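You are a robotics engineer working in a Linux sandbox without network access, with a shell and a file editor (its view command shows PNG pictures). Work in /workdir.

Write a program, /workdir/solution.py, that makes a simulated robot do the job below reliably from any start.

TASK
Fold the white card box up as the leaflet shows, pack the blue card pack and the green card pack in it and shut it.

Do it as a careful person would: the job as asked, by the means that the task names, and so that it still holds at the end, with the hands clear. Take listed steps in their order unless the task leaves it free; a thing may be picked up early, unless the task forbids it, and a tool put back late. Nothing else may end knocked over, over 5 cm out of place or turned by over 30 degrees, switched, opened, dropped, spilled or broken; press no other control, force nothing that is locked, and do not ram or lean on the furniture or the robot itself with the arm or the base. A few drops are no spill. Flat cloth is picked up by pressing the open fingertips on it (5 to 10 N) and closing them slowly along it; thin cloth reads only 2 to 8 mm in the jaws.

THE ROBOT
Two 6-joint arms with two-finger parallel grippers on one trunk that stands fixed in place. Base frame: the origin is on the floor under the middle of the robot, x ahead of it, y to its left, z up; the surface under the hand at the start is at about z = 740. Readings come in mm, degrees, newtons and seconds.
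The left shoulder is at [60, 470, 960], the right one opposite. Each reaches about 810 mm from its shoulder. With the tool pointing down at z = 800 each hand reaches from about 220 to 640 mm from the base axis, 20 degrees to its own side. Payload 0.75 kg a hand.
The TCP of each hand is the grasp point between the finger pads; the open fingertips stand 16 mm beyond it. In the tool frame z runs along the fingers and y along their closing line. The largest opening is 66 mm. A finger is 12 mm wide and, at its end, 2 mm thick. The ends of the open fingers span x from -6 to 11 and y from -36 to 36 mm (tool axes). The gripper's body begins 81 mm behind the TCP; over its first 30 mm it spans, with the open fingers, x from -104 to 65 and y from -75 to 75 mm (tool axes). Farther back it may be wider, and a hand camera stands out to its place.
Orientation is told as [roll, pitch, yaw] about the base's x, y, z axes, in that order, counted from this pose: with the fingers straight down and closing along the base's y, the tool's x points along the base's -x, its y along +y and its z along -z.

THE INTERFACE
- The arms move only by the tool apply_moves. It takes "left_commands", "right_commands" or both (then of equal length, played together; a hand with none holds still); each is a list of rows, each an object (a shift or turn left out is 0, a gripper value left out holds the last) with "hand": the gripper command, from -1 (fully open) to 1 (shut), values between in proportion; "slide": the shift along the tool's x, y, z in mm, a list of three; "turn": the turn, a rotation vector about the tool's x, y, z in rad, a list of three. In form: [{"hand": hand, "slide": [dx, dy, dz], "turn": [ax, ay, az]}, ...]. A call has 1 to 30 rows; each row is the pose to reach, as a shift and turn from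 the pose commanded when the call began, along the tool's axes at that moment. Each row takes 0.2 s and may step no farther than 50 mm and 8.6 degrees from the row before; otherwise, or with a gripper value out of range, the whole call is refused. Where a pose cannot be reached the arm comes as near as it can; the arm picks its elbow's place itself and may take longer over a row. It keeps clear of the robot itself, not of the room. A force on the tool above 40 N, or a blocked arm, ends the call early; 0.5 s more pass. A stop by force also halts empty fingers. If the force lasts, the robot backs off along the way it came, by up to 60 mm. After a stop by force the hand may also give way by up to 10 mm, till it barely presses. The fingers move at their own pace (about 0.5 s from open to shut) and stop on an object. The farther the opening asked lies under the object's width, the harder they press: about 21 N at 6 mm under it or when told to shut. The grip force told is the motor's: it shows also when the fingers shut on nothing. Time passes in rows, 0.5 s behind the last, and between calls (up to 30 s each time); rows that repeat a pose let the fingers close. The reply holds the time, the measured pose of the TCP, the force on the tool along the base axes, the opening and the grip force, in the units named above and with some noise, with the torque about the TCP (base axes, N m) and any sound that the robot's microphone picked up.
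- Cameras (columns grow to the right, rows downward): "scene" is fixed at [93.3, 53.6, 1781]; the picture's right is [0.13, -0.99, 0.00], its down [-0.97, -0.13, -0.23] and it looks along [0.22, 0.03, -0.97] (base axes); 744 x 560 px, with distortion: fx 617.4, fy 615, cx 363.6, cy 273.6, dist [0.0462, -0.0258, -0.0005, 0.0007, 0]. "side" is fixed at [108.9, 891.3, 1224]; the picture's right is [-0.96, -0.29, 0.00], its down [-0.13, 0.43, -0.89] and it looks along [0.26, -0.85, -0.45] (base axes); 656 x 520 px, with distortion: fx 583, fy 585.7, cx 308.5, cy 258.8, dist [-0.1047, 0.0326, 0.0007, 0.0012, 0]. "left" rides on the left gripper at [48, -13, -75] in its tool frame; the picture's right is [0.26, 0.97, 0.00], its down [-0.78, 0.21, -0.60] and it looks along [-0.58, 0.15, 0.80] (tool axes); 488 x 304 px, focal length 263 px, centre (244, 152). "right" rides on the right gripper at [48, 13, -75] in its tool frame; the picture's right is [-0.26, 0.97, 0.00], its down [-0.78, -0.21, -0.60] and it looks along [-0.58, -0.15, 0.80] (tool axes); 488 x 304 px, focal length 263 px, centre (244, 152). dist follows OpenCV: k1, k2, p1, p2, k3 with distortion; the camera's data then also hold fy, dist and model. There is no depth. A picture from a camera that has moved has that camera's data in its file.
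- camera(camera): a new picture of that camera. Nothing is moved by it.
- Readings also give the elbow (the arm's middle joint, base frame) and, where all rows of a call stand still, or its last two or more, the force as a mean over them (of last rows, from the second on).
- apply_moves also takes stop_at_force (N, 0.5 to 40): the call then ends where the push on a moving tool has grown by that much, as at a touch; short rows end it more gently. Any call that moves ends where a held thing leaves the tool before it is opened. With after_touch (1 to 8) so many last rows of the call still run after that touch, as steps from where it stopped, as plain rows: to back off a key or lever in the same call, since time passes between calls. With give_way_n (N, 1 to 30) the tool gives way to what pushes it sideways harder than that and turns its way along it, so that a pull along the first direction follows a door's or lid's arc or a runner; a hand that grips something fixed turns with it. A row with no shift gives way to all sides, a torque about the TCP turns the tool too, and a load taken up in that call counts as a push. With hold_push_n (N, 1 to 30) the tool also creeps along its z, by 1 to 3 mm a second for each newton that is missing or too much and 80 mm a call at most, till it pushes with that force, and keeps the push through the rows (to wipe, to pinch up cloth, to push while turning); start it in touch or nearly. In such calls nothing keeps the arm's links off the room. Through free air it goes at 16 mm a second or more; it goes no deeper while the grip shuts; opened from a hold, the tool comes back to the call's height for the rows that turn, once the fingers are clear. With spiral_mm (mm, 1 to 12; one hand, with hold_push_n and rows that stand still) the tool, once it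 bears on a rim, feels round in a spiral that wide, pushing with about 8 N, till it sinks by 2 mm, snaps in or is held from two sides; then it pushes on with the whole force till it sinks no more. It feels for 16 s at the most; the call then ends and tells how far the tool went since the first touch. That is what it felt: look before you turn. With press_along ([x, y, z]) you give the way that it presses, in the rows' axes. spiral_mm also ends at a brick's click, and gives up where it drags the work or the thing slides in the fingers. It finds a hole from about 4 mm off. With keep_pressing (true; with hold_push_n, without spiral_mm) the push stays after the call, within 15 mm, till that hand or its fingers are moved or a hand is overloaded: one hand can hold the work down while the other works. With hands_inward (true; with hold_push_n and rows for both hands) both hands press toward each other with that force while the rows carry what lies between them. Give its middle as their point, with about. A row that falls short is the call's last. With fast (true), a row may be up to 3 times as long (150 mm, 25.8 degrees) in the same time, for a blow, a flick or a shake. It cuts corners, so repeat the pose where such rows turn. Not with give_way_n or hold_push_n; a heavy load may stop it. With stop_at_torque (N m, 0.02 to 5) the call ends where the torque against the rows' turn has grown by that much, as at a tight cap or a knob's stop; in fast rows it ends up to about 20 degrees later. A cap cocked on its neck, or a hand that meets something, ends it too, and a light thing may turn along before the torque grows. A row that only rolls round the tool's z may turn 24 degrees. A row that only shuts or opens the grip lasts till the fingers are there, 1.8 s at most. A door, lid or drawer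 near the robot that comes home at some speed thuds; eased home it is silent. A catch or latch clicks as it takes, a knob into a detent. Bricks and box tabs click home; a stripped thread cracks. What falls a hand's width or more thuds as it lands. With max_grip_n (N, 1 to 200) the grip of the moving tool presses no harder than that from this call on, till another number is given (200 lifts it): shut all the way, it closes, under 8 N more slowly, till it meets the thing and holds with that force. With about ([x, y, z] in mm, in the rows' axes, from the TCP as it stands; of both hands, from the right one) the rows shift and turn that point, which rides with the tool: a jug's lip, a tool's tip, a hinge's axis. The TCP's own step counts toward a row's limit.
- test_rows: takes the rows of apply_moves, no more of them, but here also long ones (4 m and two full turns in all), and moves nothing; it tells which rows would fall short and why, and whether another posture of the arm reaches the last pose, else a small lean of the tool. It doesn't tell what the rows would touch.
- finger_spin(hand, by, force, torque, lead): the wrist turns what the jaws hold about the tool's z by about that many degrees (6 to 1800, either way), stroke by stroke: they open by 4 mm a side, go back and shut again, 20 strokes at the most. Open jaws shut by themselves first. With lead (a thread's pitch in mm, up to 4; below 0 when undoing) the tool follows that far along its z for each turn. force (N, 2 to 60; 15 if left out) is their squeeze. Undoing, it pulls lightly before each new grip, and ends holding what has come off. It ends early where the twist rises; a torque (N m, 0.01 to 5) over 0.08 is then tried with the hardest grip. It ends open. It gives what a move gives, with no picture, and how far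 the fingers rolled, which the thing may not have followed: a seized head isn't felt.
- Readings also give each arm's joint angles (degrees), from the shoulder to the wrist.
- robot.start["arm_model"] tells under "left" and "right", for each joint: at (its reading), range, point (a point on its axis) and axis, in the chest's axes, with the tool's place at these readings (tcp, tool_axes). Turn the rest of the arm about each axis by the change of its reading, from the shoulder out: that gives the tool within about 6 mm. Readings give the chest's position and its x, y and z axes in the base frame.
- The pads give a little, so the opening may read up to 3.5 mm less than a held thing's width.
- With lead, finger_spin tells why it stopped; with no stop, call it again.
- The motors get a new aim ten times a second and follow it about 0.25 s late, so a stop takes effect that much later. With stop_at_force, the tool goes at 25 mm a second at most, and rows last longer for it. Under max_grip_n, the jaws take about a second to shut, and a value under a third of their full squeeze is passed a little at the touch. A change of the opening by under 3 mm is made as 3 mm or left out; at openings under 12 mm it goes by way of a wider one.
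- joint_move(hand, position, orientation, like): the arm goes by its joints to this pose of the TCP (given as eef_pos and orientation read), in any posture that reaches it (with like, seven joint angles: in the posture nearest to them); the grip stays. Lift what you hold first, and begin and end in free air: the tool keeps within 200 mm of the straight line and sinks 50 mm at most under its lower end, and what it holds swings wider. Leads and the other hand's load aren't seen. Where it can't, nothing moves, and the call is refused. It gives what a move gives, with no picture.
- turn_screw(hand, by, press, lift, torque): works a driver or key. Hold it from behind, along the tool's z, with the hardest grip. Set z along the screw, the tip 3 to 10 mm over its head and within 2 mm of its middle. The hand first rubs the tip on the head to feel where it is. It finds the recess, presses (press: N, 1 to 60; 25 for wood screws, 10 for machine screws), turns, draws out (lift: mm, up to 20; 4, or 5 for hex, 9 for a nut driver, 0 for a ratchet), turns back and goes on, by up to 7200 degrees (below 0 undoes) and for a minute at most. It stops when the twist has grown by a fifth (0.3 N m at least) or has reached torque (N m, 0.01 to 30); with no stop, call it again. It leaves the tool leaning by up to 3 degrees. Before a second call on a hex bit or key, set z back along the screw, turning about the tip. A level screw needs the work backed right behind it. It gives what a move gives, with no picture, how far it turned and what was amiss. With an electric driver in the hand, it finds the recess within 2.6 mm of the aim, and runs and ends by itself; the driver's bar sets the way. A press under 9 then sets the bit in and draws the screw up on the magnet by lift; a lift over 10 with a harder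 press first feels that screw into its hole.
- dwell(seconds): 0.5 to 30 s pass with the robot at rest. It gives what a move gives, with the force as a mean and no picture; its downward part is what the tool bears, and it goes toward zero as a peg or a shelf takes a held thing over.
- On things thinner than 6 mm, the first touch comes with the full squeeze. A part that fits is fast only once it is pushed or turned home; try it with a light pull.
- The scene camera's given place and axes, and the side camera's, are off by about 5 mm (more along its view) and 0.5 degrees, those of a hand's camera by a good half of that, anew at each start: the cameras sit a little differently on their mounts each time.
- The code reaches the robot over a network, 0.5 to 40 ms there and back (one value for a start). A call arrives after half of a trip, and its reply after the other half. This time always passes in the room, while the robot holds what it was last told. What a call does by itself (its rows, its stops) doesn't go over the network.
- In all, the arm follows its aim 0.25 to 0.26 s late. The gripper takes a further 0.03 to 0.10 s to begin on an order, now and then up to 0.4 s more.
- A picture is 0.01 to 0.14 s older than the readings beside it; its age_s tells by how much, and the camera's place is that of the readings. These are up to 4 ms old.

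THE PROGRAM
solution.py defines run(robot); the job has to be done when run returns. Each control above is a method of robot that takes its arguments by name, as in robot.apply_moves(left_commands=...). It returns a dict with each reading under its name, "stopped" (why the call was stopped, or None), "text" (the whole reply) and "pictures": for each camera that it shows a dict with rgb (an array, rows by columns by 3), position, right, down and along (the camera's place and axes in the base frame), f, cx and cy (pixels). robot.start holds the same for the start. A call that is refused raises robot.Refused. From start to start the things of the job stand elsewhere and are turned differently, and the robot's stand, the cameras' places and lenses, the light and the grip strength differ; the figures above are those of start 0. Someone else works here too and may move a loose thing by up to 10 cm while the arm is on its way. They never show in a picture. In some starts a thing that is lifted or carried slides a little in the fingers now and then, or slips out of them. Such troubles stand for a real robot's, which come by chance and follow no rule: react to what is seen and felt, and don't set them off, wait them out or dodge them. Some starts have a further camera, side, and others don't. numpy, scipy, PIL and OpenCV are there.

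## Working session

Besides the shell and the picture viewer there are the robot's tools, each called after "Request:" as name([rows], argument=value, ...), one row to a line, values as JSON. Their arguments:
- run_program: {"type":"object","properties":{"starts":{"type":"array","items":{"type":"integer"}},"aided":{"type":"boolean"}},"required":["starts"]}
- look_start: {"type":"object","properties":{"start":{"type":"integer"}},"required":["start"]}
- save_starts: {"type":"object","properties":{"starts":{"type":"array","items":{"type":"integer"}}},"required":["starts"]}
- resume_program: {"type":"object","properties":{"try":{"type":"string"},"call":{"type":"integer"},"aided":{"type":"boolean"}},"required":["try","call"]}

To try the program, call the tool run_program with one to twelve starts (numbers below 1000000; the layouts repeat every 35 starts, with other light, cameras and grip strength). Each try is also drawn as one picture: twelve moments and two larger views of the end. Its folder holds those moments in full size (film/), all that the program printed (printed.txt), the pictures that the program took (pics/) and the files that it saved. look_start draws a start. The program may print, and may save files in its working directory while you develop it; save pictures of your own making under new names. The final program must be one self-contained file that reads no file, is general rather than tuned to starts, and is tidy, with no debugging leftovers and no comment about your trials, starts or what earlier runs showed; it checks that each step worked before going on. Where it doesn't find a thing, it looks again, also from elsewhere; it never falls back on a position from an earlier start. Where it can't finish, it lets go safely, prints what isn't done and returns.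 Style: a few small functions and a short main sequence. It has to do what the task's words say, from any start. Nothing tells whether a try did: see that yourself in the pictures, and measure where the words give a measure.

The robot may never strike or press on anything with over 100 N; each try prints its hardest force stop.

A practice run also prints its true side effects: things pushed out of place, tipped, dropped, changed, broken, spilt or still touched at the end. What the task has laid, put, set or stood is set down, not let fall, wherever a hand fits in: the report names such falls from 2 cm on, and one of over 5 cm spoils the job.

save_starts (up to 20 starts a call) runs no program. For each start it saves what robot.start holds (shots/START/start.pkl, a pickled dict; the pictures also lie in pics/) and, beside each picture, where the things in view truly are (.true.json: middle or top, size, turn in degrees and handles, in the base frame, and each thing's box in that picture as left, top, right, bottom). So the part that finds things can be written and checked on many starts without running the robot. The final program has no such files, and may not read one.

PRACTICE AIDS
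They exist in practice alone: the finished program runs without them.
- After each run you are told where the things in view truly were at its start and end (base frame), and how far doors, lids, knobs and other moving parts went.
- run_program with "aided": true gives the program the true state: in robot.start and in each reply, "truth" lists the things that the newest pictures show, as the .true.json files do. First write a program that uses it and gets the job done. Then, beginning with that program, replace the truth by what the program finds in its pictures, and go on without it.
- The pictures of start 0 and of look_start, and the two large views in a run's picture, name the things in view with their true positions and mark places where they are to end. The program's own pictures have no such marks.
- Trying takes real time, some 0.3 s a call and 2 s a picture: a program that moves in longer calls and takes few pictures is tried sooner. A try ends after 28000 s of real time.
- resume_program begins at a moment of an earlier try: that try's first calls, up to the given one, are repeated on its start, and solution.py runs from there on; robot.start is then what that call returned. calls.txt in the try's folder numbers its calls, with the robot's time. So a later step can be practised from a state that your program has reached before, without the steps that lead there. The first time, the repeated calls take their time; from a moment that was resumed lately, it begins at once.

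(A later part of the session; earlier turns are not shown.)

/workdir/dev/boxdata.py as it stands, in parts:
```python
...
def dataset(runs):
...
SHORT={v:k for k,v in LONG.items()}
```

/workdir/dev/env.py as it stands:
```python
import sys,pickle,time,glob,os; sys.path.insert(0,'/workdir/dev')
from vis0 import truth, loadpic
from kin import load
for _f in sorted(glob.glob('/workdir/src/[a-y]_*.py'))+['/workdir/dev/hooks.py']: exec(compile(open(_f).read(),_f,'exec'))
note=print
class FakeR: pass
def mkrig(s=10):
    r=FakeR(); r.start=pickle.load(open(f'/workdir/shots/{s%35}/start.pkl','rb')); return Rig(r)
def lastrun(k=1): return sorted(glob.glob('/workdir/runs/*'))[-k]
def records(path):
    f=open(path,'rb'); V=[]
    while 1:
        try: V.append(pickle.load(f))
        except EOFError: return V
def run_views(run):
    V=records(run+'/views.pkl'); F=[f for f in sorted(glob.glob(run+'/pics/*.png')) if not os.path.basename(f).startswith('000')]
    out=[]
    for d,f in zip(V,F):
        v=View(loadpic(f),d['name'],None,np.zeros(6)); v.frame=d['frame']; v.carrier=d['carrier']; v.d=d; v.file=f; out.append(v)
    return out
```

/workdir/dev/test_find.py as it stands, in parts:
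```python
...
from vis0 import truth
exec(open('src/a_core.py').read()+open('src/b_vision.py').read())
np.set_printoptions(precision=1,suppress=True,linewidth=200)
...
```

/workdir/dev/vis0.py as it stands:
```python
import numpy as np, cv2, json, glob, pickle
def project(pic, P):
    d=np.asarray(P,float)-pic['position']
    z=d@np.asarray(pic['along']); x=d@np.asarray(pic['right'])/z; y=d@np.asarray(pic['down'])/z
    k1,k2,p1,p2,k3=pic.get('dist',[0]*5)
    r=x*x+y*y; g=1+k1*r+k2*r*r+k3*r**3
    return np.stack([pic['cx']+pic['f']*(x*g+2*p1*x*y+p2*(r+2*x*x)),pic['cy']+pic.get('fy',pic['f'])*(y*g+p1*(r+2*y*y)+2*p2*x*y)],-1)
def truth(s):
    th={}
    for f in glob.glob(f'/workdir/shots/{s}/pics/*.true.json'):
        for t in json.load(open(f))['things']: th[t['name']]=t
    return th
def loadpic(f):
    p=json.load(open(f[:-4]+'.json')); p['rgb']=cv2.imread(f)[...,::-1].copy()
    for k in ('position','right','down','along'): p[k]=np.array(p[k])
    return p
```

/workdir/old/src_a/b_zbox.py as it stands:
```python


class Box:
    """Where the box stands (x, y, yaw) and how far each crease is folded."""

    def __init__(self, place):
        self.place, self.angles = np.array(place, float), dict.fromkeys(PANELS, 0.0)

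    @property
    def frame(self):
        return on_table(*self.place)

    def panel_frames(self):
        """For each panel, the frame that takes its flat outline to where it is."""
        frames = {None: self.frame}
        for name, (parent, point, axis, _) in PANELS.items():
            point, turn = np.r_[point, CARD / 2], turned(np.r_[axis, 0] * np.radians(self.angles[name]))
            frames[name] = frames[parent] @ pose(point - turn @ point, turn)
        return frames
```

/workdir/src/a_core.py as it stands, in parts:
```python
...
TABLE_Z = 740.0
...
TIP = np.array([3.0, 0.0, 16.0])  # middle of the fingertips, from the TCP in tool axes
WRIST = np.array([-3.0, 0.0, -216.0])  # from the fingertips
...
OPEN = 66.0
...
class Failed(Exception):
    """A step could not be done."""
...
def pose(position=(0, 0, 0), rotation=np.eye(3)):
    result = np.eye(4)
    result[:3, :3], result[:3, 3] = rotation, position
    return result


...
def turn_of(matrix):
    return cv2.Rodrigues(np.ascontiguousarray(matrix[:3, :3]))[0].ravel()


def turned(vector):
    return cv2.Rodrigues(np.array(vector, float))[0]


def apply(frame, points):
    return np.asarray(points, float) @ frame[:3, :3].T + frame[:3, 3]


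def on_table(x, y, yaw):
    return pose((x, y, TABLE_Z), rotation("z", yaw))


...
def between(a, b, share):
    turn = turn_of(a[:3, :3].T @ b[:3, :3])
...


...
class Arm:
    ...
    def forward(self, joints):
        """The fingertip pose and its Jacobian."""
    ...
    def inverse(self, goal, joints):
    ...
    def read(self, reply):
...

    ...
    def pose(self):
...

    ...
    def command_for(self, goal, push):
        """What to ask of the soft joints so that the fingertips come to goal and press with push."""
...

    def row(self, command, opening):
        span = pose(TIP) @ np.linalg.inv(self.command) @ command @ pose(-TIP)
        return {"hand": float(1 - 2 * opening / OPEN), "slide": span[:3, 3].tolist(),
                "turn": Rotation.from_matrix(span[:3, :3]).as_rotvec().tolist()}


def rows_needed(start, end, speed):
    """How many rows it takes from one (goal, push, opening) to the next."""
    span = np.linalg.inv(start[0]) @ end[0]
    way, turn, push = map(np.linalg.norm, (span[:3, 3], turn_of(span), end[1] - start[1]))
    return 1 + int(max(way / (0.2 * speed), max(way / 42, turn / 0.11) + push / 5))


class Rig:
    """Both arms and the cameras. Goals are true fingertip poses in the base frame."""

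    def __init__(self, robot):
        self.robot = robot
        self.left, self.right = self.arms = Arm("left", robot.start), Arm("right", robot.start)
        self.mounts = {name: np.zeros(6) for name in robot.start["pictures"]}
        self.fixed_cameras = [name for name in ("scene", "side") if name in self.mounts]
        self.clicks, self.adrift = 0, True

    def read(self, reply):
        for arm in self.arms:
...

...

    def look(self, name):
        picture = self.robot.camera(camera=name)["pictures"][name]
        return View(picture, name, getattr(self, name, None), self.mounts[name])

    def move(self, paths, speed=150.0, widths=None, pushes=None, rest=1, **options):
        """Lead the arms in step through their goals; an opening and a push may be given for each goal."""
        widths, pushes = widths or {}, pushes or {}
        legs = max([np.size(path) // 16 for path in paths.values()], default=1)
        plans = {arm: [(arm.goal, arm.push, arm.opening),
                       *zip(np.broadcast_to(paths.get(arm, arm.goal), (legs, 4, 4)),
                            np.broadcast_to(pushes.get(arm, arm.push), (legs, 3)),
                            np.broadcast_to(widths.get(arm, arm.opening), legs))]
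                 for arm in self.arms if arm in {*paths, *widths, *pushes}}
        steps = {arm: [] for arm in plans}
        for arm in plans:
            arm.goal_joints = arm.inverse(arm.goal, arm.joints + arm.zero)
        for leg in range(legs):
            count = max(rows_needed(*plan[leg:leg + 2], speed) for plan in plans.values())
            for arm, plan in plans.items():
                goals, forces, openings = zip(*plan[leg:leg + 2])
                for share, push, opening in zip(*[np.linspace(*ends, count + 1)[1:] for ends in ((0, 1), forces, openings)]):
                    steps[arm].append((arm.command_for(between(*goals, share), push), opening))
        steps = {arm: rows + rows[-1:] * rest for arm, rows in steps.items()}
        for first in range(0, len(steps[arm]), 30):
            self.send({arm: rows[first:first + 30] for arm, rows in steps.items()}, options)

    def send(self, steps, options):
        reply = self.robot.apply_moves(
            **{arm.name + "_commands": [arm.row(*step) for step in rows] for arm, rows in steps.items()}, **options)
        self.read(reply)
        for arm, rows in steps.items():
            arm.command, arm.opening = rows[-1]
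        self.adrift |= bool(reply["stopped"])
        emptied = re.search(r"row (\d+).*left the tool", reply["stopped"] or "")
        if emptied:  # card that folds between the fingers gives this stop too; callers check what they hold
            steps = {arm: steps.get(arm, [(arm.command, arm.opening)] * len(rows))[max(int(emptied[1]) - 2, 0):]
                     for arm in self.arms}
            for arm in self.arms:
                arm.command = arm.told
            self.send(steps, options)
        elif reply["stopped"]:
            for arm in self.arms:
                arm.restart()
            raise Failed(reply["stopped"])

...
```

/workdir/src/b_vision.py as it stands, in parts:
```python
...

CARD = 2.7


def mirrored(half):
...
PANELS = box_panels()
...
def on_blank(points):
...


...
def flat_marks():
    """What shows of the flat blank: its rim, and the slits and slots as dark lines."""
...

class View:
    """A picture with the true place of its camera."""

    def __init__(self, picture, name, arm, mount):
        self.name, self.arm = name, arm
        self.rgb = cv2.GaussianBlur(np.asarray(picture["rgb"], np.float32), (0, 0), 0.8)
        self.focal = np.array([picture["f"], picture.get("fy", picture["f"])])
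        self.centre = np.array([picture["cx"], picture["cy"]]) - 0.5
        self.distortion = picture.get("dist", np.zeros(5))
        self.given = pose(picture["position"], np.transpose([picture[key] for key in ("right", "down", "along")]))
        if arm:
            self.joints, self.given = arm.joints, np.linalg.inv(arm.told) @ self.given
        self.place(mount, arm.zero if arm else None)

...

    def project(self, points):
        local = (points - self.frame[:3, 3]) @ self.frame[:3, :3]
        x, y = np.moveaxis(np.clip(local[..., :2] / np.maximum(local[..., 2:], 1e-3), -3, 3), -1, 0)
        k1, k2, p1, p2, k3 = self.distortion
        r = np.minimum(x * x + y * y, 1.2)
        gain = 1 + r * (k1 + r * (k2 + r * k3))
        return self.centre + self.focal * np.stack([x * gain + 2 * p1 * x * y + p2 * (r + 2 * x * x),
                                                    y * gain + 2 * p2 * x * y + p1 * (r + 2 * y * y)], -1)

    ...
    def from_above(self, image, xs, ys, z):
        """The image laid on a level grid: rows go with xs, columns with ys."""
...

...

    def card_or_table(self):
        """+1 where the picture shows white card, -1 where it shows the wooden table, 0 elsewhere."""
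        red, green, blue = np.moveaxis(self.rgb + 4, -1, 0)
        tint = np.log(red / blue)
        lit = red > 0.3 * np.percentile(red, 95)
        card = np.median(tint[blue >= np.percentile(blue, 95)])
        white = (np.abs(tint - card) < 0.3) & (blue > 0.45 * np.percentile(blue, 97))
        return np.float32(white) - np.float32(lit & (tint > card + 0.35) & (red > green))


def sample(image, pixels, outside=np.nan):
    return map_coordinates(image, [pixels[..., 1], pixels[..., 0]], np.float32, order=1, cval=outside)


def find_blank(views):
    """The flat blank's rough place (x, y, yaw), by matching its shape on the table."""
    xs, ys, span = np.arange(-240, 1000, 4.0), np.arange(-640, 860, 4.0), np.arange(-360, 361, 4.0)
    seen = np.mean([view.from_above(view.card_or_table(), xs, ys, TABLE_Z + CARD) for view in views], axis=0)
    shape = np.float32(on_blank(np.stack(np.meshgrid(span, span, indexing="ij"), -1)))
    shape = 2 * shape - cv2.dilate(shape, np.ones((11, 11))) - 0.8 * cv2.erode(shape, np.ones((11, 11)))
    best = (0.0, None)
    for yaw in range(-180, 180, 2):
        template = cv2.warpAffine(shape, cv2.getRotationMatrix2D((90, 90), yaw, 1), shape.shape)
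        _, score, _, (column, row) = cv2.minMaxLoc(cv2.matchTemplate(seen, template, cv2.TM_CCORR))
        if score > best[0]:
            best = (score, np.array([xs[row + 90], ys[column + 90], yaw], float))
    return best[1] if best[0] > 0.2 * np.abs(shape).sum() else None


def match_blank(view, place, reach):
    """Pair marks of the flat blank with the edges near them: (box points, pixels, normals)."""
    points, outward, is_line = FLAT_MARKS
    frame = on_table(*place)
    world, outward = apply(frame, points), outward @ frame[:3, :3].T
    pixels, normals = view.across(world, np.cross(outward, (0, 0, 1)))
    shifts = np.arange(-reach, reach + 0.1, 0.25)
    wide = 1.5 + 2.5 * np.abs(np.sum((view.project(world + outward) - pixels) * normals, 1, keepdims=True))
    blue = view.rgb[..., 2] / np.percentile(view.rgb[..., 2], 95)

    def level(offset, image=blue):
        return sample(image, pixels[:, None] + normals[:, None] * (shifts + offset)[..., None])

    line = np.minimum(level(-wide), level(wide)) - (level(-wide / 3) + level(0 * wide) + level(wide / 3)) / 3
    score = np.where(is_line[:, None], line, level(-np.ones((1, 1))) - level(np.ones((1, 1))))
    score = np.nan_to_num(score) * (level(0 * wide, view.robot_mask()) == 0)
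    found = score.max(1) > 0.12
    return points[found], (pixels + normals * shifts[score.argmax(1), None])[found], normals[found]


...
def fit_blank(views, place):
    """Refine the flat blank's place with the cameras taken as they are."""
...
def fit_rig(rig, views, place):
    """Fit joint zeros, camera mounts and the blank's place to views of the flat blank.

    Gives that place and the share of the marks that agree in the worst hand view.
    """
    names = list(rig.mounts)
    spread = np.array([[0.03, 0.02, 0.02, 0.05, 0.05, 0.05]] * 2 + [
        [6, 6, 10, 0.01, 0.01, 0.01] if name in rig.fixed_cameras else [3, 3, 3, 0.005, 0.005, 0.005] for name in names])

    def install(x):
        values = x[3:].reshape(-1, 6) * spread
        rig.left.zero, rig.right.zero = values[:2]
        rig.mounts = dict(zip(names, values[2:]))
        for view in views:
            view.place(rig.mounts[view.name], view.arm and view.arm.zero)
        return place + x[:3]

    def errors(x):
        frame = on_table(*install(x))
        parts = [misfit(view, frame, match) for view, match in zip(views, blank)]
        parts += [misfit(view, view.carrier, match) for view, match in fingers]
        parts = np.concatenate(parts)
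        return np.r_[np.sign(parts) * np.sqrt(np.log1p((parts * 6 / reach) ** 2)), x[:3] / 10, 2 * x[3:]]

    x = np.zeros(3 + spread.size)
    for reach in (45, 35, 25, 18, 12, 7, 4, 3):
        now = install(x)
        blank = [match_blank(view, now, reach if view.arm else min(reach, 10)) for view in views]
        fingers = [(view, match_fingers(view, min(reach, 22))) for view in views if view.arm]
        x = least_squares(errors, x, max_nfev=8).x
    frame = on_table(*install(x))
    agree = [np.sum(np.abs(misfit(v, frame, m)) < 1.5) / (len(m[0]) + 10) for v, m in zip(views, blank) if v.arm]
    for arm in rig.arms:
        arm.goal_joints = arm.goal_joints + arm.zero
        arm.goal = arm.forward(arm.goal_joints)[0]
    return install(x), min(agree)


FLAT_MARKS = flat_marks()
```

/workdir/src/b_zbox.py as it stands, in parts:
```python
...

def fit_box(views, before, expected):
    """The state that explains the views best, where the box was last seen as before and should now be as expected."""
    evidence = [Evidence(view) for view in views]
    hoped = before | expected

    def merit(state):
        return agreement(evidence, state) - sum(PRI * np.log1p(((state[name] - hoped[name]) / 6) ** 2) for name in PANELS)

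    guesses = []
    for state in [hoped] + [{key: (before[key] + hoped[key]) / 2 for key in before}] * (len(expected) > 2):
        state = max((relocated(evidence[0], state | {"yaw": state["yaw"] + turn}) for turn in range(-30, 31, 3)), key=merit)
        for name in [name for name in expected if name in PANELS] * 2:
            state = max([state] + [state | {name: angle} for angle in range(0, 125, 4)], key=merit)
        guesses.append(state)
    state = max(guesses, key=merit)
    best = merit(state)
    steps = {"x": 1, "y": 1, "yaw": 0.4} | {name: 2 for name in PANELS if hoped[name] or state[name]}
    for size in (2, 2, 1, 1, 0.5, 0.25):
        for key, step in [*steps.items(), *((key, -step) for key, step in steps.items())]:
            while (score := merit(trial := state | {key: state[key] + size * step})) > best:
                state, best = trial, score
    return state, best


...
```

View /workdir/tmp/m.png

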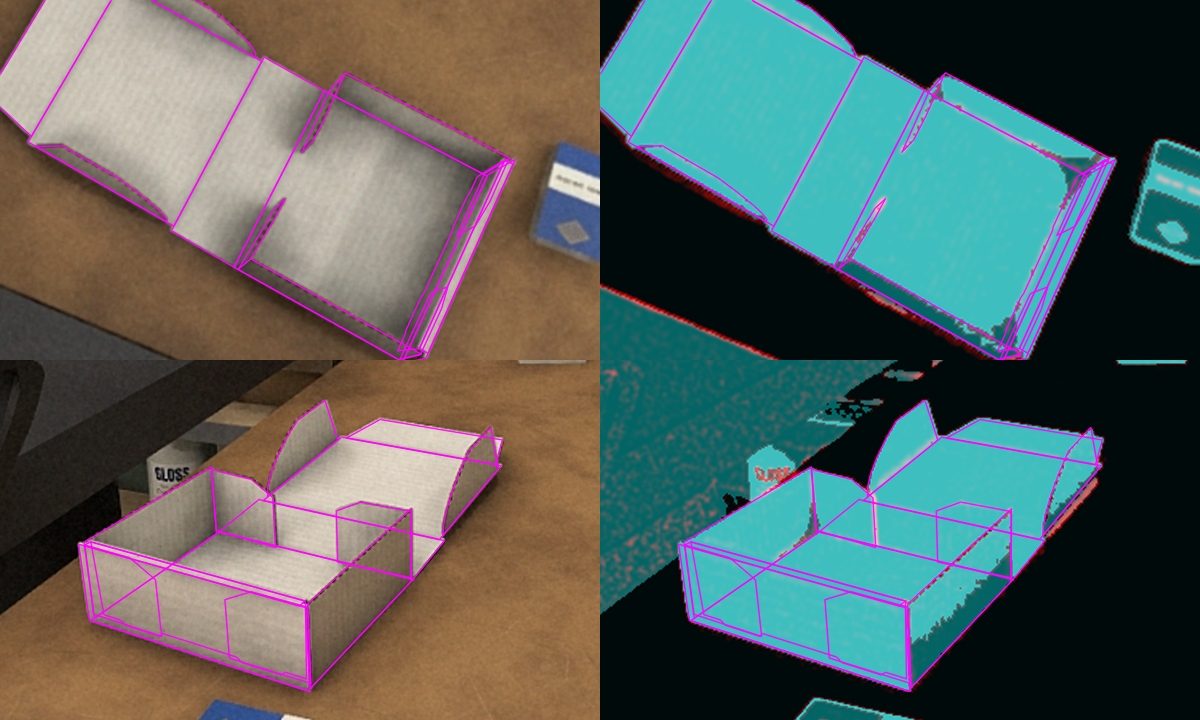

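```bash
cd /workdir && python3 - <<'P'
p='src/b_zbox.py'; s=open(p).read()
s=s.replace("def fit_box(views, before, expected):","def fit_box(views, before, expected, loose):")
s=s.replace("{name: 2 for name in PANELS if hoped[name] or state[name]}","dict.fromkeys(loose, 2)")
open(p,'w').write(s)
p='src/b_vision.py'; s=open(p).read()
s=s.replace("white = (np.abs(tint - card) < 0.3) & (blue > 0.45 * np.percentile(blue, 97))","white = (np.abs(tint - card) < TINT) & (blue > DARK * np.percentile(blue, 97))").replace("(tint > card + 0.35)","(tint > card + TINT + 0.05)").replace("FLAT_MARKS = flat_marks()","FLAT_MARKS = flat_marks()\nTINT, DARK, LIT = 0.3, 0.45, 0.3").replace("lit = red > 0.3 *","lit = red > LIT *")
open(p,'w').write(s)
P
cat > tmp/t.py <<'P'
exec(open('/workdir/dev/boxdata.py').read())
D=dataset(['049_start10','049_start5','034_start2','034_start0'])
LOCK=['far side','near side','front','rim','inner','far front ear','near front ear']
def test(nv,verbose=False,every=1):
    E=[];A=[]; g=np.random.default_rng(0)
    for d in D[::every]:
        st=d['state']; loose=[k for k in PANELS if abs(st[k])>2.5 and not (k in LOCK and st['rim']>80)]
        before={k:v+(g.uniform(-6,6) if k in loose or k in ('x','y','yaw') else 0) for k,v in st.items()}
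        s,b=fit_box(d['views'][:nv],before,{},loose)
        E.append([s[k]-st[k] for k in ('x','y','yaw')]); A+=[(k,s[k]-st[k]) for k in loose if k in d['sure']]
        if verbose: print(d['run'],d['n'],np.array(E[-1]),' '.join('%s=%.0f/%.0f'%(SHORT[k],s[k],st[k]) for k in d['sure'] if abs(s[k]-st[k])>4))
    E=np.array(E); np.set_printoptions(precision=2)
    return 'rms %s max %s '%(np.sqrt((E**2).mean(0)),np.abs(E).max(0))+' '.join('%s %.0f/%.0f'%(SHORT[k],np.mean(a),np.std(a)) for k in SHORT if (a:=[e for n,e in A if n==k]))
if __name__=='__main__':
  for ch in sys.argv[1:]:
    old={k:globals()[k] for k in re.findall(r'(\w+)=',ch)}; exec(ch)
    print(ch); print('  2',test(2,every=2)); print('  1',test(1,every=2)); globals().update(old)
P
python3 tmp/t.py "" "DIL=1" "DARK=0.3" "LGAIN=25" "LIT=0.2" "TINT=0.4" "TINT=0.22"
```

```text
  2 rms [1.29 0.82 0.56] max [2.87 2.13 1.29] SF -1/1 SN -2/2 eFF 3/3 eNF 3/2 eFB 2/8 eNB -1/2 B 1/5 lid 1/0 wF -0/3 wN -0/3 flap -5/9
  1 rms [1.24 0.76 0.49] max [2.73 1.97 0.93] SF -0/1 SN -2/2 eFF 4/5 eNF 6/1 eFB 0/4 eNB 0/6 B 1/3 lid 2/0 wF -1/1 wN 1/3 flap 0/2
DIL=1
  2 rms [1.11 0.54 0.45] max [2.62 1.11 1.03] SF 1/1 SN -2/3 eFF 2/3 eNF 3/2 eFB 2/6 eNB -1/4 B 1/4 lid 2/0 wF 1/3 wN 2/3 flap -3/8
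  1 rms [1.08 0.54 0.41] max [3.3  1.29 0.81] SF 1/1 SN -1/4 eFF 4/4 eNF 5/1 eFB 0/4 eNB 0/6 B 0/3 lid 4/0 wF 1/1 wN 1/4 flap 0/3
DARK=0.3
  2 rms [47.44 27.61  3.48] max [288.43 167.77  20.93] SF -1/2 SN -2/2 eFF -0/1 eNF 3/1 eFB 1/5 eNB -2/4 B -0/2 lid 6/0 wF -13/28 wN -7/18 flap -22/37
  1 rms [177.46  58.77  17.78] max [334.77 152.99  46.64] SF -12/24 SN -11/21 eFF 6/4 eNF 6/1 eFB -3/20 eNB -5/18 B 5/9 lid 3/0 wF -61/36 wN -32/31 flap -34/36
LGAIN=25
  2 rms [1.16 0.98 0.51] max [2.59 2.66 1.09] SF -1/1 SN -3/3 eFF 6/4 eNF 4/2 eFB 3/8 eNB 0/3 B 1/4 lid 2/0 wF -0/3 wN -0/4 flap -3/8
  1 rms [1.12 0.9  0.51] max [2.59 2.16 0.93] SF -1/1 SN -2/4 eFF 4/4 eNF 6/0 eFB 0/4 eNB 1/6 B 1/3 lid 4/0 wF -1/2 wN 1/4 flap -1/3
LIT=0.2
  2 rms [1.34 0.89 0.54] max [2.87 2.29 1.29] SF -1/1 SN -2/2 eFF 3/3 eNF 4/3 eFB 2/8 eNB -1/2 B 1/4 lid 1/0 wF -0/3 wN 0/3 flap -5/9
  1 rms [1.27 0.71 0.49] max [2.73 1.61 0.93] SF -0/1 SN -2/2 eFF 4/5 eNF 6/1 eFB 0/4 eNB 0/6 B 1/3 lid 2/0 wF -1/1 wN 1/3 flap 0/2
TINT=0.4
  2 rms [1.18 0.94 0.52] max [2.42 2.57 1.39] SF -1/1 SN -2/2 eFF 6/4 eNF 4/1 eFB 1/5 eNB -1/4 B -0/2 lid 11/0 wF -3/2 wN 1/4 flap -2/4
  1 rms [1.19 1.09 0.54] max [2.61 2.5  1.29] SF -1/1 SN -2/2 eFF 4/4 eNF 6/0 eFB -0/4 eNB 1/7 B 1/4 lid 1/0 wF -1/2 wN 1/3 flap -2/4
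TINT=0.22
  2 rms [1.08 0.63 0.47] max [2.59 1.47 1.09] SF -0/1 SN -2/2 eFF 3/3 eNF 4/2 eFB 1/4 eNB -2/4 B 1/4 lid 0/0 wF 0/3 wN 1/4 flap -3/8
  1 rms [1.14 0.81 0.48] max [2.59 2.16 0.99] SF 0/1 SN -1/2 eFF 1/0 eNF 6/1 eFB 1/4 eNB -0/5 B 0/3 lid -2/0 wF -0/2 wN 0/3 flap -2/3
```

```bash
cd /workdir && mkdir -p old/v3 && cp src/* dev/x7.py dev/hooks.py old/v3/ && python3 - <<'P'
p='src/a_core.py'; s=open(p).read()
i=s.index("    def row(self, command, opening):"); j=s.index("def rows_needed")
s=s[:i]+'''    def row(self, command, opening):
        span = pose(TIP) @ np.linalg.inv(self.command) @ command @ pose(-TIP)
        return {"hand": float(1 - 2 * opening / OPEN), "slide": span[:3, 3].tolist(),
                "turn": Rotation.from_matrix(span[:3, :3]).as_rotvec().tolist()}

    def stretch(self, goal):
        """How far the wrist is from the shoulder at this goal."""
        return np.linalg.norm(apply(goal, WRIST) - self.points[1])


def stride(start, end):
    """The way from one pose to another, in parts of the longest row that the robot takes."""
    span = np.linalg.inv(start) @ end
    return max(np.linalg.norm(span[:3, 3]) / 47, np.linalg.norm(turn_of(span)) / 0.145)


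'''+s[j:]
i=s.index("def rows_needed"); j=s.index("class Rig")
s=s[:i]+'''def rows_needed(start, end, speed):
    """How many rows it takes from one (goal, push, opening) to the next."""
    way, push = np.linalg.norm((end[0] - start[0])[:3, 3]), np.linalg.norm(end[1] - start[1])
    return 1 + int(max(way / (0.2 * speed), 1.3 * stride(start[0], end[0]) + push / 5))


'''+s[j:]
i=s.index("        steps = {arm: [] for arm in plans}"); j=s.index("    def send(")
s=s[:i]+'''        counts = [max(rows_needed(*plan[leg:leg + 2], speed) for plan in plans.values()) for leg in range(legs)]
        moments = [(leg, (row + 1) / count) for leg, count in enumerate(counts) for row in range(count)]
        steps = {arm: arm.steps_along(plan, moments + moments[-1:] * rest) for arm, plan in plans.items()}
        for first in range(0, len(moments) + rest, 30):
            self.send({arm: rows[first:first + 30] for arm, rows in steps.items()}, options)

'''+s[j:]
s=s.replace("    def row(self, command, opening):",'''    def steps_along(self, plan, moments):
        """The (command, opening) for each moment, given as (leg, share), of a plan of (goal, push, opening)."""
        self.goal_joints = self.inverse(self.goal, self.joints + self.zero)
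        steps, command = [], self.command
        for leg, share in moments:
            goals, *others = zip(*plan[leg:leg + 2])
            push, opening = [a + share * (b - a) for a, b in others]
            wanted = self.command_for(between(*goals, share), push)
            command = between(command, wanted, 1 / max(1, stride(command, wanted)))
            steps.append((command, opening))
        return steps

    def row(self, command, opening):''')
s=s.replace('''        self.adrift |= bool(reply["stopped"])
''','''        short = "out of reach" in reply["text"]
        self.adrift |= short or bool(reply["stopped"])
''').replace('''        elif reply["stopped"]:
''','''        elif reply["stopped"] or short and any(stride(arm.told, arm.command) > 1 for arm in steps):
''').replace('raise Failed(reply["stopped"])','raise Failed(reply["stopped"] or "a pose is out of reach")')
s=s.replace('''        self.clicks, self.adrift = 0, True
''','''        self.backdrops, self.clicks, self.adrift = {}, 0, True
''').replace("self.mounts[name])\n","self.mounts[name], self.backdrops.get(name, False))\n")
open(p,'w').write(s)

p='src/b_vision.py'; s=open(p).read()
s=s.replace('''    """A picture with the true place of its camera."""

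    def __init__(self, picture, name, arm, mount):
        self.name, self.arm = name, arm
''','''    """A picture with the true place of its camera. backdrop marks where it shows other white things."""

    def __init__(self, picture, name, arm, mount, backdrop=False):
        self.name, self.arm, self.backdrop = name, arm, backdrop
''')
s=s.replace("        return np.float32(white) - np.float32(lit","        return np.float32(white > self.backdrop) - np.float32(lit")
i=s.index("def find_blank("); j=s.index("def match_blank(")
s=s[:i]+'''def best_match(seen, xs, ys, shape, yaws):
    """Where on a level grid a shape fits best, as (x, y, yaw), and how well, 1 at the most."""
    middle, matches = len(shape) // 2, []
    for yaw in yaws:
        template = cv2.warpAffine(shape, cv2.getRotationMatrix2D((middle, middle), float(yaw), 1), shape.shape)
        _, score, _, (column, row) = cv2.minMaxLoc(cv2.matchTemplate(seen, template, cv2.TM_CCORR))
        matches.append((score / np.abs(shape).sum(), xs[row + middle], ys[column + middle], yaw))
    return np.array(max(matches)[1:]), max(matches)[0]


def find_blank(views):
    """The flat blank's place (x, y, yaw), by matching its shape on the table."""
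    xs, ys, span = np.arange(-240, 1000, 4.0), np.arange(-640, 860, 4.0), np.arange(-360, 361, 4.0)
    seen = np.sum([view.from_above(view.card_or_table(), xs, ys, TABLE_Z + CARD) for view in views], axis=0)
    shape = np.float32(on_blank(np.stack(np.meshgrid(span, span, indexing="ij"), -1)))
    shape = 2 * shape - cv2.dilate(shape, np.ones((11, 11))) - 0.8 * cv2.erode(shape, np.ones((11, 11)))
    place, match = best_match(np.clip(seen, -1, 1), xs, ys, shape, range(-180, 180, 2))
    return fit_blank(views, place) if match > 0.3 else None


'''+s[j:]
s=s.replace('''    for arm in rig.arms:
        arm.goal_joints = arm.goal_joints + arm.zero
        arm.goal = arm.forward(arm.goal_joints)[0]
''','''    for arm in rig.arms:
        arm.goal = arm.pose
''')
s=s.replace('''

def sample(image''','''
    def pack_or_not(self, colour):
        """+1 where the picture shows the pack's colour, -1 on the table, less on white card, 0 elsewhere."""
        surface = self.card_or_table()
        red, green, blue = np.moveaxis(self.rgb + 12, -1, 0)
        own, other = (blue, green) if colour == "blue" else (green, blue)
        return np.float32(np.where((own > PK1 * red) & (own > PK2 * other), 1, np.minimum(surface, -0.3 * surface)))


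def sample(image''').replace("TINT, DARK, LIT = 0.3, 0.45, 0.3","TINT, DARK, LIT, PK1, PK2 = 0.3, 0.45, 0.3, 1.3, 1.15")
open(p,'w').write(s)
P
cat > tmp/t3.py <<'P'
exec(open('/workdir/dev/env.py').read())
np.set_printoptions(precision=2)
R={}
for s in range(35):
    rig=mkrig(s); T=truth(s)
    for name in ('scene','side','left','right'):
        v=View(rig.robot.start['pictures'][name],name,None,np.zeros(6))
        for c in ('blue','green'):
            if c+' card pack' not in T: print(s,c,'not in truth'); continue
            t=T[c+' card pack']; g=np.array([(x,y,17) for x in range(-36,37,4) for y in range(-20,21,4)])
            px=v.project(apply(on_table(*t['centre'][:2],t['yaw']),g)); col=np.stack([sample(v.rgb[...,i],px) for i in range(3)],1)+12
            if np.isnan(col).any(): continue
            o,p=(2,1) if c=='blue' else (1,2)
            k=np.argsort(col[:,o]/col[:,0])[int(len(col)*0.7)]
            R.setdefault((name,c),[]).append((col[k,o]/col[k,0],col[k,o]/col[k,p],col[k,o]))
for k,v in R.items(): v=np.array(v); print(k,len(v),np.percentile(v,(0,10,50,100),axis=0).T.round(2).tolist())
print(sorted({k for s in range(35) for k in truth(s) if 'card' not in k}))
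print(np.degrees(rig.left.limits))
P
python3 tmp/t3.py
```

```text
('scene', 'blue') 35 [[0.91, 0.97, 1.31, 2.59], [0.94, 0.97, 1.21, 1.69], [27.12, 91.6, 165.51, 265.9]]
('scene', 'green') 35 [[0.98, 1.14, 1.56, 1.81], [1.01, 1.31, 1.6, 1.85], [37.39, 90.01, 107.04, 137.96]]
('side', 'blue') 35 [[0.94, 1.24, 2.31, 2.94], [0.98, 1.17, 1.59, 1.78], [65.48, 140.85, 160.1, 256.69]]
('side', 'green') 35 [[1.01, 1.1, 1.32, 1.7], [1.05, 1.22, 1.41, 1.71], [85.67, 100.26, 122.85, 230.49]]
('left', 'green') 22 [[0.82, 0.95, 1.55, 1.95], [1.08, 1.19, 1.57, 1.81], [82.24, 89.51, 112.57, 204.04]]
('right', 'blue') 34 [[0.59, 0.9, 1.34, 2.18], [0.76, 0.91, 1.22, 1.58], [33.26, 36.85, 158.7, 254.02]]
['leaflet']
[[-175. -104.    2. -175. -105. -175.]
 [ 175.   70.  178.  175.  126.  175.]]
```

```bash
cd /workdir && cat > tmp/t3.py <<'P'
exec(open('/workdir/dev/env.py').read())
tiles=[]
for s in range(35):
    rig=mkrig(s); T=truth(s)
    for name in ('scene','side'):
        pic=rig.robot.start['pictures'][name]; v=View(pic,name,None,np.zeros(6))
        for c in ('blue','green'):
            p=v.project(np.array(T[c+' card pack']['centre'])); k=0.85
            im=cv2.warpAffine(np.uint8(pic['rgb'])[...,::-1],np.array([[k,0,32-k*p[0]],[0,k,32-k*p[1]]]),(64,64))
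            if len(tiles)%4==0: cv2.putText(im,str(s),(1,10),0,0.4,(0,255,255))
            tiles.append(im)
cv2.imwrite('tmp/m.png',np.vstack([np.hstack(tiles[i:i+20]) for i in range(0,140,20)]))
P
python3 tmp/t3.py
```

```text
(no output)
```

View /workdir/tmp/m.png

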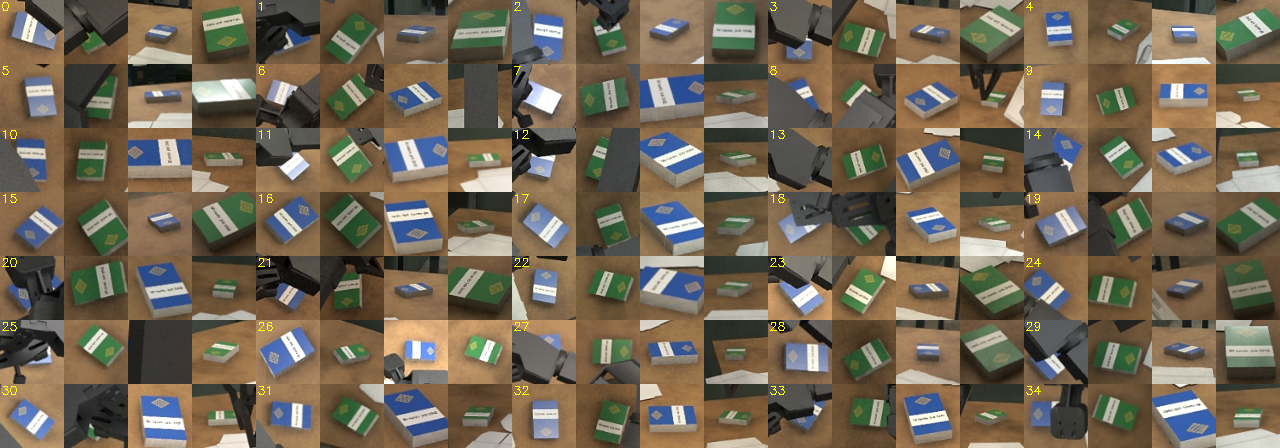

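```bash
cd /workdir && python3 - <<'P'
p='src/a_core.py'; s=open(p).read()
s=s.replace('''        self.mounts = {name: np.zeros(6) for name in robot.start["pictures"]}
        self.fixed_cameras = [name for name in ("scene", "side") if name in self.mounts]
        self.backdrops, self.clicks, self.adrift = {}, 0, True
''','''        self.cameras = {name: Camera(getattr(self, name, None)) for name in robot.start["pictures"]}
        self.clicks, self.adrift = 0, True
''')
i=s.index("    def look(self, name):"); j=s.index("    def move(")
s=s[:i]+'''    def look(self, name):
        return View(self.robot.camera(camera=name)["pictures"][name], self.cameras[name])

    def overview(self):
        return [self.look(name) for name in ("scene", "side") if name in self.cameras]

'''+s[j:]
open(p,'w').write(s)

p='src/b_vision.py'; s=open(p).read()
i=s.index("class View:"); j=s.index("    def project(")
s=s[:i]+'''class Camera:
    """What is learnt of a camera: how it sits on its mount, how it shows white card, where it sees other white."""

    def __init__(self, arm):
        self.arm, self.mount, self.white, self.backdrop = arm, np.zeros(6), None, False


class View:
    """A picture with the true place of its camera."""

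    def __init__(self, picture, camera):
        self.camera, self.arm = camera, camera.arm
        self.rgb = cv2.GaussianBlur(np.asarray(picture["rgb"], np.float32), (0, 0), 0.8)
        brightest = self.rgb[self.rgb[..., 2] >= np.percentile(self.rgb[..., 2], 95)]
        self.white = np.median(brightest, axis=0) if camera.white is None else camera.white
        self.focal = np.array([picture["f"], picture.get("fy", picture["f"])])
        self.centre = np.array([picture["cx"], picture["cy"]]) - 0.5
        self.distortion = picture.get("dist", np.zeros(5))
        self.given = pose(picture["position"], np.transpose([picture[key] for key in ("right", "down", "along")]))
        if self.arm:
            self.joints, self.given = self.arm.joints, np.linalg.inv(self.arm.told) @ self.given
        self.place()

    def place(self):
        self.carrier = self.arm.forward(self.joints + self.arm.zero)[0] if self.arm else np.eye(4)
        self.frame = self.carrier @ self.given @ pose(self.camera.mount[:3], turned(self.camera.mount[3:]))

'''+s[j:]
i=s.index("    def card_or_table("); j=s.index("def sample(")
s=s[:i]+'''    def channels(self):
        """Red, green and blue, each 1 on white card."""
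        return np.moveaxis((self.rgb + 4) / (self.white + 4), -1, 0)

    def card_or_table(self):
        """+1 where the picture shows white card, -1 where it shows the wooden table, 0 elsewhere."""
        red, green, blue = self.channels()
        tint = np.log(red / blue)
        white = (np.abs(tint) < TINT) & (blue > (DARK if np.any(self.camera.backdrop) else 0.45))
        return np.float32(white > self.camera.backdrop) - np.float32((red > LIT) & (tint > TINT + 0.05) & (red > green))

    def coloured(self, colour):
        """1 where the picture shows the colour of this pack, glare or no glare."""
        red, green, blue = self.channels()
        own, other = (blue, green) if colour == "blue" else (green, blue)
        return np.float32((own - red > PK1) & (own - other > PK2 * (own - red)))


'''+s[j:]
i=s.index("    names = list(rig.mounts)"); j=s.index("    def errors(x):")
s=s[:i]+'''    spread = np.array([[0.03, 0.02, 0.02, 0.05, 0.05, 0.05]] * 2 + [
        [3, 3, 3, 0.005, 0.005, 0.005] if camera.arm else [6, 6, 10, 0.01, 0.01, 0.01]
        for camera in rig.cameras.values()])

    def install(x):
        rig.left.zero, rig.right.zero, *mounts = x[3:].reshape(-1, 6) * spread
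        for camera, mount in zip(rig.cameras.values(), mounts):
            camera.mount = mount
        for view in views:
            view.place()
        return place + x[:3]

'''+s[j:]
s=s.replace("TINT, DARK, LIT, PK1, PK2 = 0.3, 0.45, 0.3, 1.3, 1.15","TINT, DARK, LIT, PK1, PK2 = 0.28, 0.3, 0.27, 0.09, 0.45")
s=s.replace('''def match_blank(''','''def find_pack(views, colour, height=PACK[2]):
    """The place (x, y, yaw) of a pack whose top is at this height: first by its colour, then by its outline."""
    def footprint(step, margin=0):
        span = np.abs(np.arange(-60, 61, step))
        return np.float32(np.outer(span < PACK[0] / 2 + margin, span < PACK[1] / 2 + margin))

    def seen(images):
        return [view.from_above(image, xs, ys, TABLE_Z + height) for view, image in zip(views, images)]

    colours = [view.coloured(colour) for view in views]
    xs, ys = np.arange(120, 710, 4.0), np.arange(-600, 760, 4.0)
    (x, y, _), match = best_match(np.max(seen(colours), 0), xs, ys, 2 * footprint(4) - footprint(4, 8), range(0, 180, 15))
    find_pack.match = match
    if match < 0.12:
        return None
    xs, ys = x + np.arange(-90, 91, 1.0), y + np.arange(-90, 91, 1.0)
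    outlined = [mask + np.minimum(view.card_or_table(), 0) for view, mask in zip(views, colours)]
    return best_match(np.sum(seen(outlined), 0), xs, ys, 2 * footprint(1) - footprint(1, 6), np.arange(0, 180, 1.5))[0]


def match_blank(''')
s=s.replace("CARD = 2.7\n","CARD = 2.7\nPACK = (85, 55, 17)\n")
open(p,'w').write(s)
p='dev/env.py'; s=open(p).read()
s=s.replace("View(loadpic(f),d['name'],None,np.zeros(6));","View(loadpic(f),cams.setdefault(d['name'],Camera(None))); v.name=d['name']; v.white=d.get('white',v.white);").replace("    out=[]\n","    out=[]; cams={}\n")
open(p,'w').write(s)
P
cat > tmp/t3.py <<'P'
exec(open('/workdir/dev/env.py').read())
for s in range(35):
    rig=mkrig(s); T=truth(s); o='%d'%s
    V={n:View(rig.robot.start['pictures'][n],Camera(None)) for n in ('scene','side')}
    for c in ('blue','green'):
        t=T[c+' card pack']
        for vs in (['scene'],['scene','side']):
            p=find_pack([V[n] for n in vs],c)
            o+=' | %.2f '%find_pack.match+('-' if p is None else '%.0f %.0f %.0f'%(p[0]-t['centre'][0],p[1]-t['centre'][1],(p[2]-t['yaw']+90)%180-90))
    print(o)
P
time python3 tmp/t3.py
```

```text
0 | 0.40 1 -1 -2 | 0.49 -3 1 -1 | 0.15 -6 -11 2 | 0.37 -1 0 0
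1 | 0.22 -16 11 0 | 0.42 -6 21 -1 | 0.38 -8 8 -0 | 0.41 -7 7 -0
2 | 0.34 -2 -10 0 | 0.42 -1 -11 0 | 0.32 -8 -15 2 | 0.37 -2 -6 0
3 | 0.26 -27 9 -6 | 0.40 -24 9 -4 | 0.39 -16 7 -0 | 0.43 -15 7 -0
4 | 0.43 2 12 0 | 0.43 0 15 0 | 0.42 4 18 -2 | 0.48 -1 3 0
5 | 0.38 -5 -13 0 | 0.51 -5 -12 0 | 0.28 -6 -14 1 | 0.28 -4 -7 -2
6 | 0.35 8 -1 4 | 0.48 -6 -3 2 | 0.39 3 2 0 | 0.39 3 2 0
7 | 0.21 1 8 4 | 0.43 -1 -1 -1 | 0.35 5 2 0 | 0.37 4 1 -1
8 | 0.19 -7 1 1 | 0.45 -1 -11 1 | 0.15 -10 0 1 | 0.27 -8 -2 4
9 | 0.44 5 -7 0 | 0.46 1 -3 -6 | 0.39 8 -14 -1 | 0.52 7 -14 -1
10 | 0.34 1 3 2 | 0.39 -2 3 2 | 0.36 -5 8 0 | 0.39 -5 7 0
11 | 0.17 -5 6 6 | 0.40 2 3 -0 | 0.41 6 2 0 | 0.43 7 1 0
12 | 0.34 0 31 -90 | 0.40 -1 7 -1 | 0.23 7 5 0 | 0.38 6 9 -3
13 | 0.00 - | 0.42 4 -6 0 | 0.41 -4 -1 -0 | 0.45 0 -2 2
14 | 0.33 24 16 -89 | 0.44 24 6 -88 | 0.38 7 4 0 | 0.43 3 6 -4
15 | 0.39 -15 -3 1 | 0.44 -13 -5 -0 | 0.42 -14 -9 0 | 0.40 -10 -7 0
16 | 0.39 7 -7 0 | 0.46 -4 -6 0 | 0.37 7 -2 1 | 0.45 -9 -25 12
17 | 0.42 -2 -1 -2 | 0.41 -1 -4 0 | 0.37 4 -10 0 | 0.37 3 -9 -2
18 | 0.30 -1 2 -4 | 0.45 2 0 -2 | 0.18 4 3 1 | 0.40 6 1 -0
19 | 0.41 -9 0 0 | 0.44 -7 -1 -2 | 0.29 -9 -6 0 | 0.37 -5 -3 -1
20 | 0.14 -2 1 -2 | 0.39 3 -1 0 | 0.42 8 -7 0 | 0.45 5 -6 0
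21 | 0.29 -16 17 7 | 0.47 -9 15 -0 | 0.39 -9 6 -6 | 0.43 -7 5 -2
22 | 0.43 4 -1 -0 | 0.42 -2 0 -0 | 0.38 4 -7 0 | 0.38 3 -7 0
23 | 0.28 -15 2 2 | 0.43 -13 4 2 | 0.38 -6 3 -0 | 0.37 -4 7 1
24 | 0.40 -6 22 2 | 0.49 -6 22 2 | 0.37 -8 15 0 | 0.43 -6 16 0
25 | 0.08 - | 0.10 - | 0.39 11 -14 -1 | 0.48 10 -13 0
26 | 0.40 -2 0 -1 | 0.42 -2 -2 -1 | 0.40 0 -9 -0 | 0.40 1 -10 -0
27 | 0.17 17 -3 88 | 0.42 -2 -10 -7 | 0.38 0 -9 0 | 0.40 -1 -11 0
28 | 0.38 -9 -11 0 | 0.44 -4 -8 6 | 0.39 -13 -12 2 | 0.44 -11 -12 2
29 | 0.17 -18 4 -2 | 0.40 -15 5 3 | 0.37 -13 0 0 | 0.38 -12 0 0
30 | 0.39 -8 1 0 | 0.44 -4 -6 -2 | 0.05 - | 0.32 -9 -9 -2
31 | 0.39 2 -4 0 | 0.41 -1 -1 0 | 0.38 1 -6 0 | 0.41 0 -5 2
32 | 0.47 -8 2 1 | 0.44 -5 -2 1 | 0.38 -14 -5 -0 | 0.43 -13 -6 -0
33 | 0.23 -7 -13 2 | 0.41 -3 -4 -2 | 0.37 -3 -15 -4 | 0.44 -3 -14 -4
34 | 0.35 -4 -15 2 | 0.40 -1 -9 -0 | 0.39 -7 -13 1 | 0.43 -4 -13 1
real	0m25.289s
user	0m24.956s
sys	0m0.449s
```

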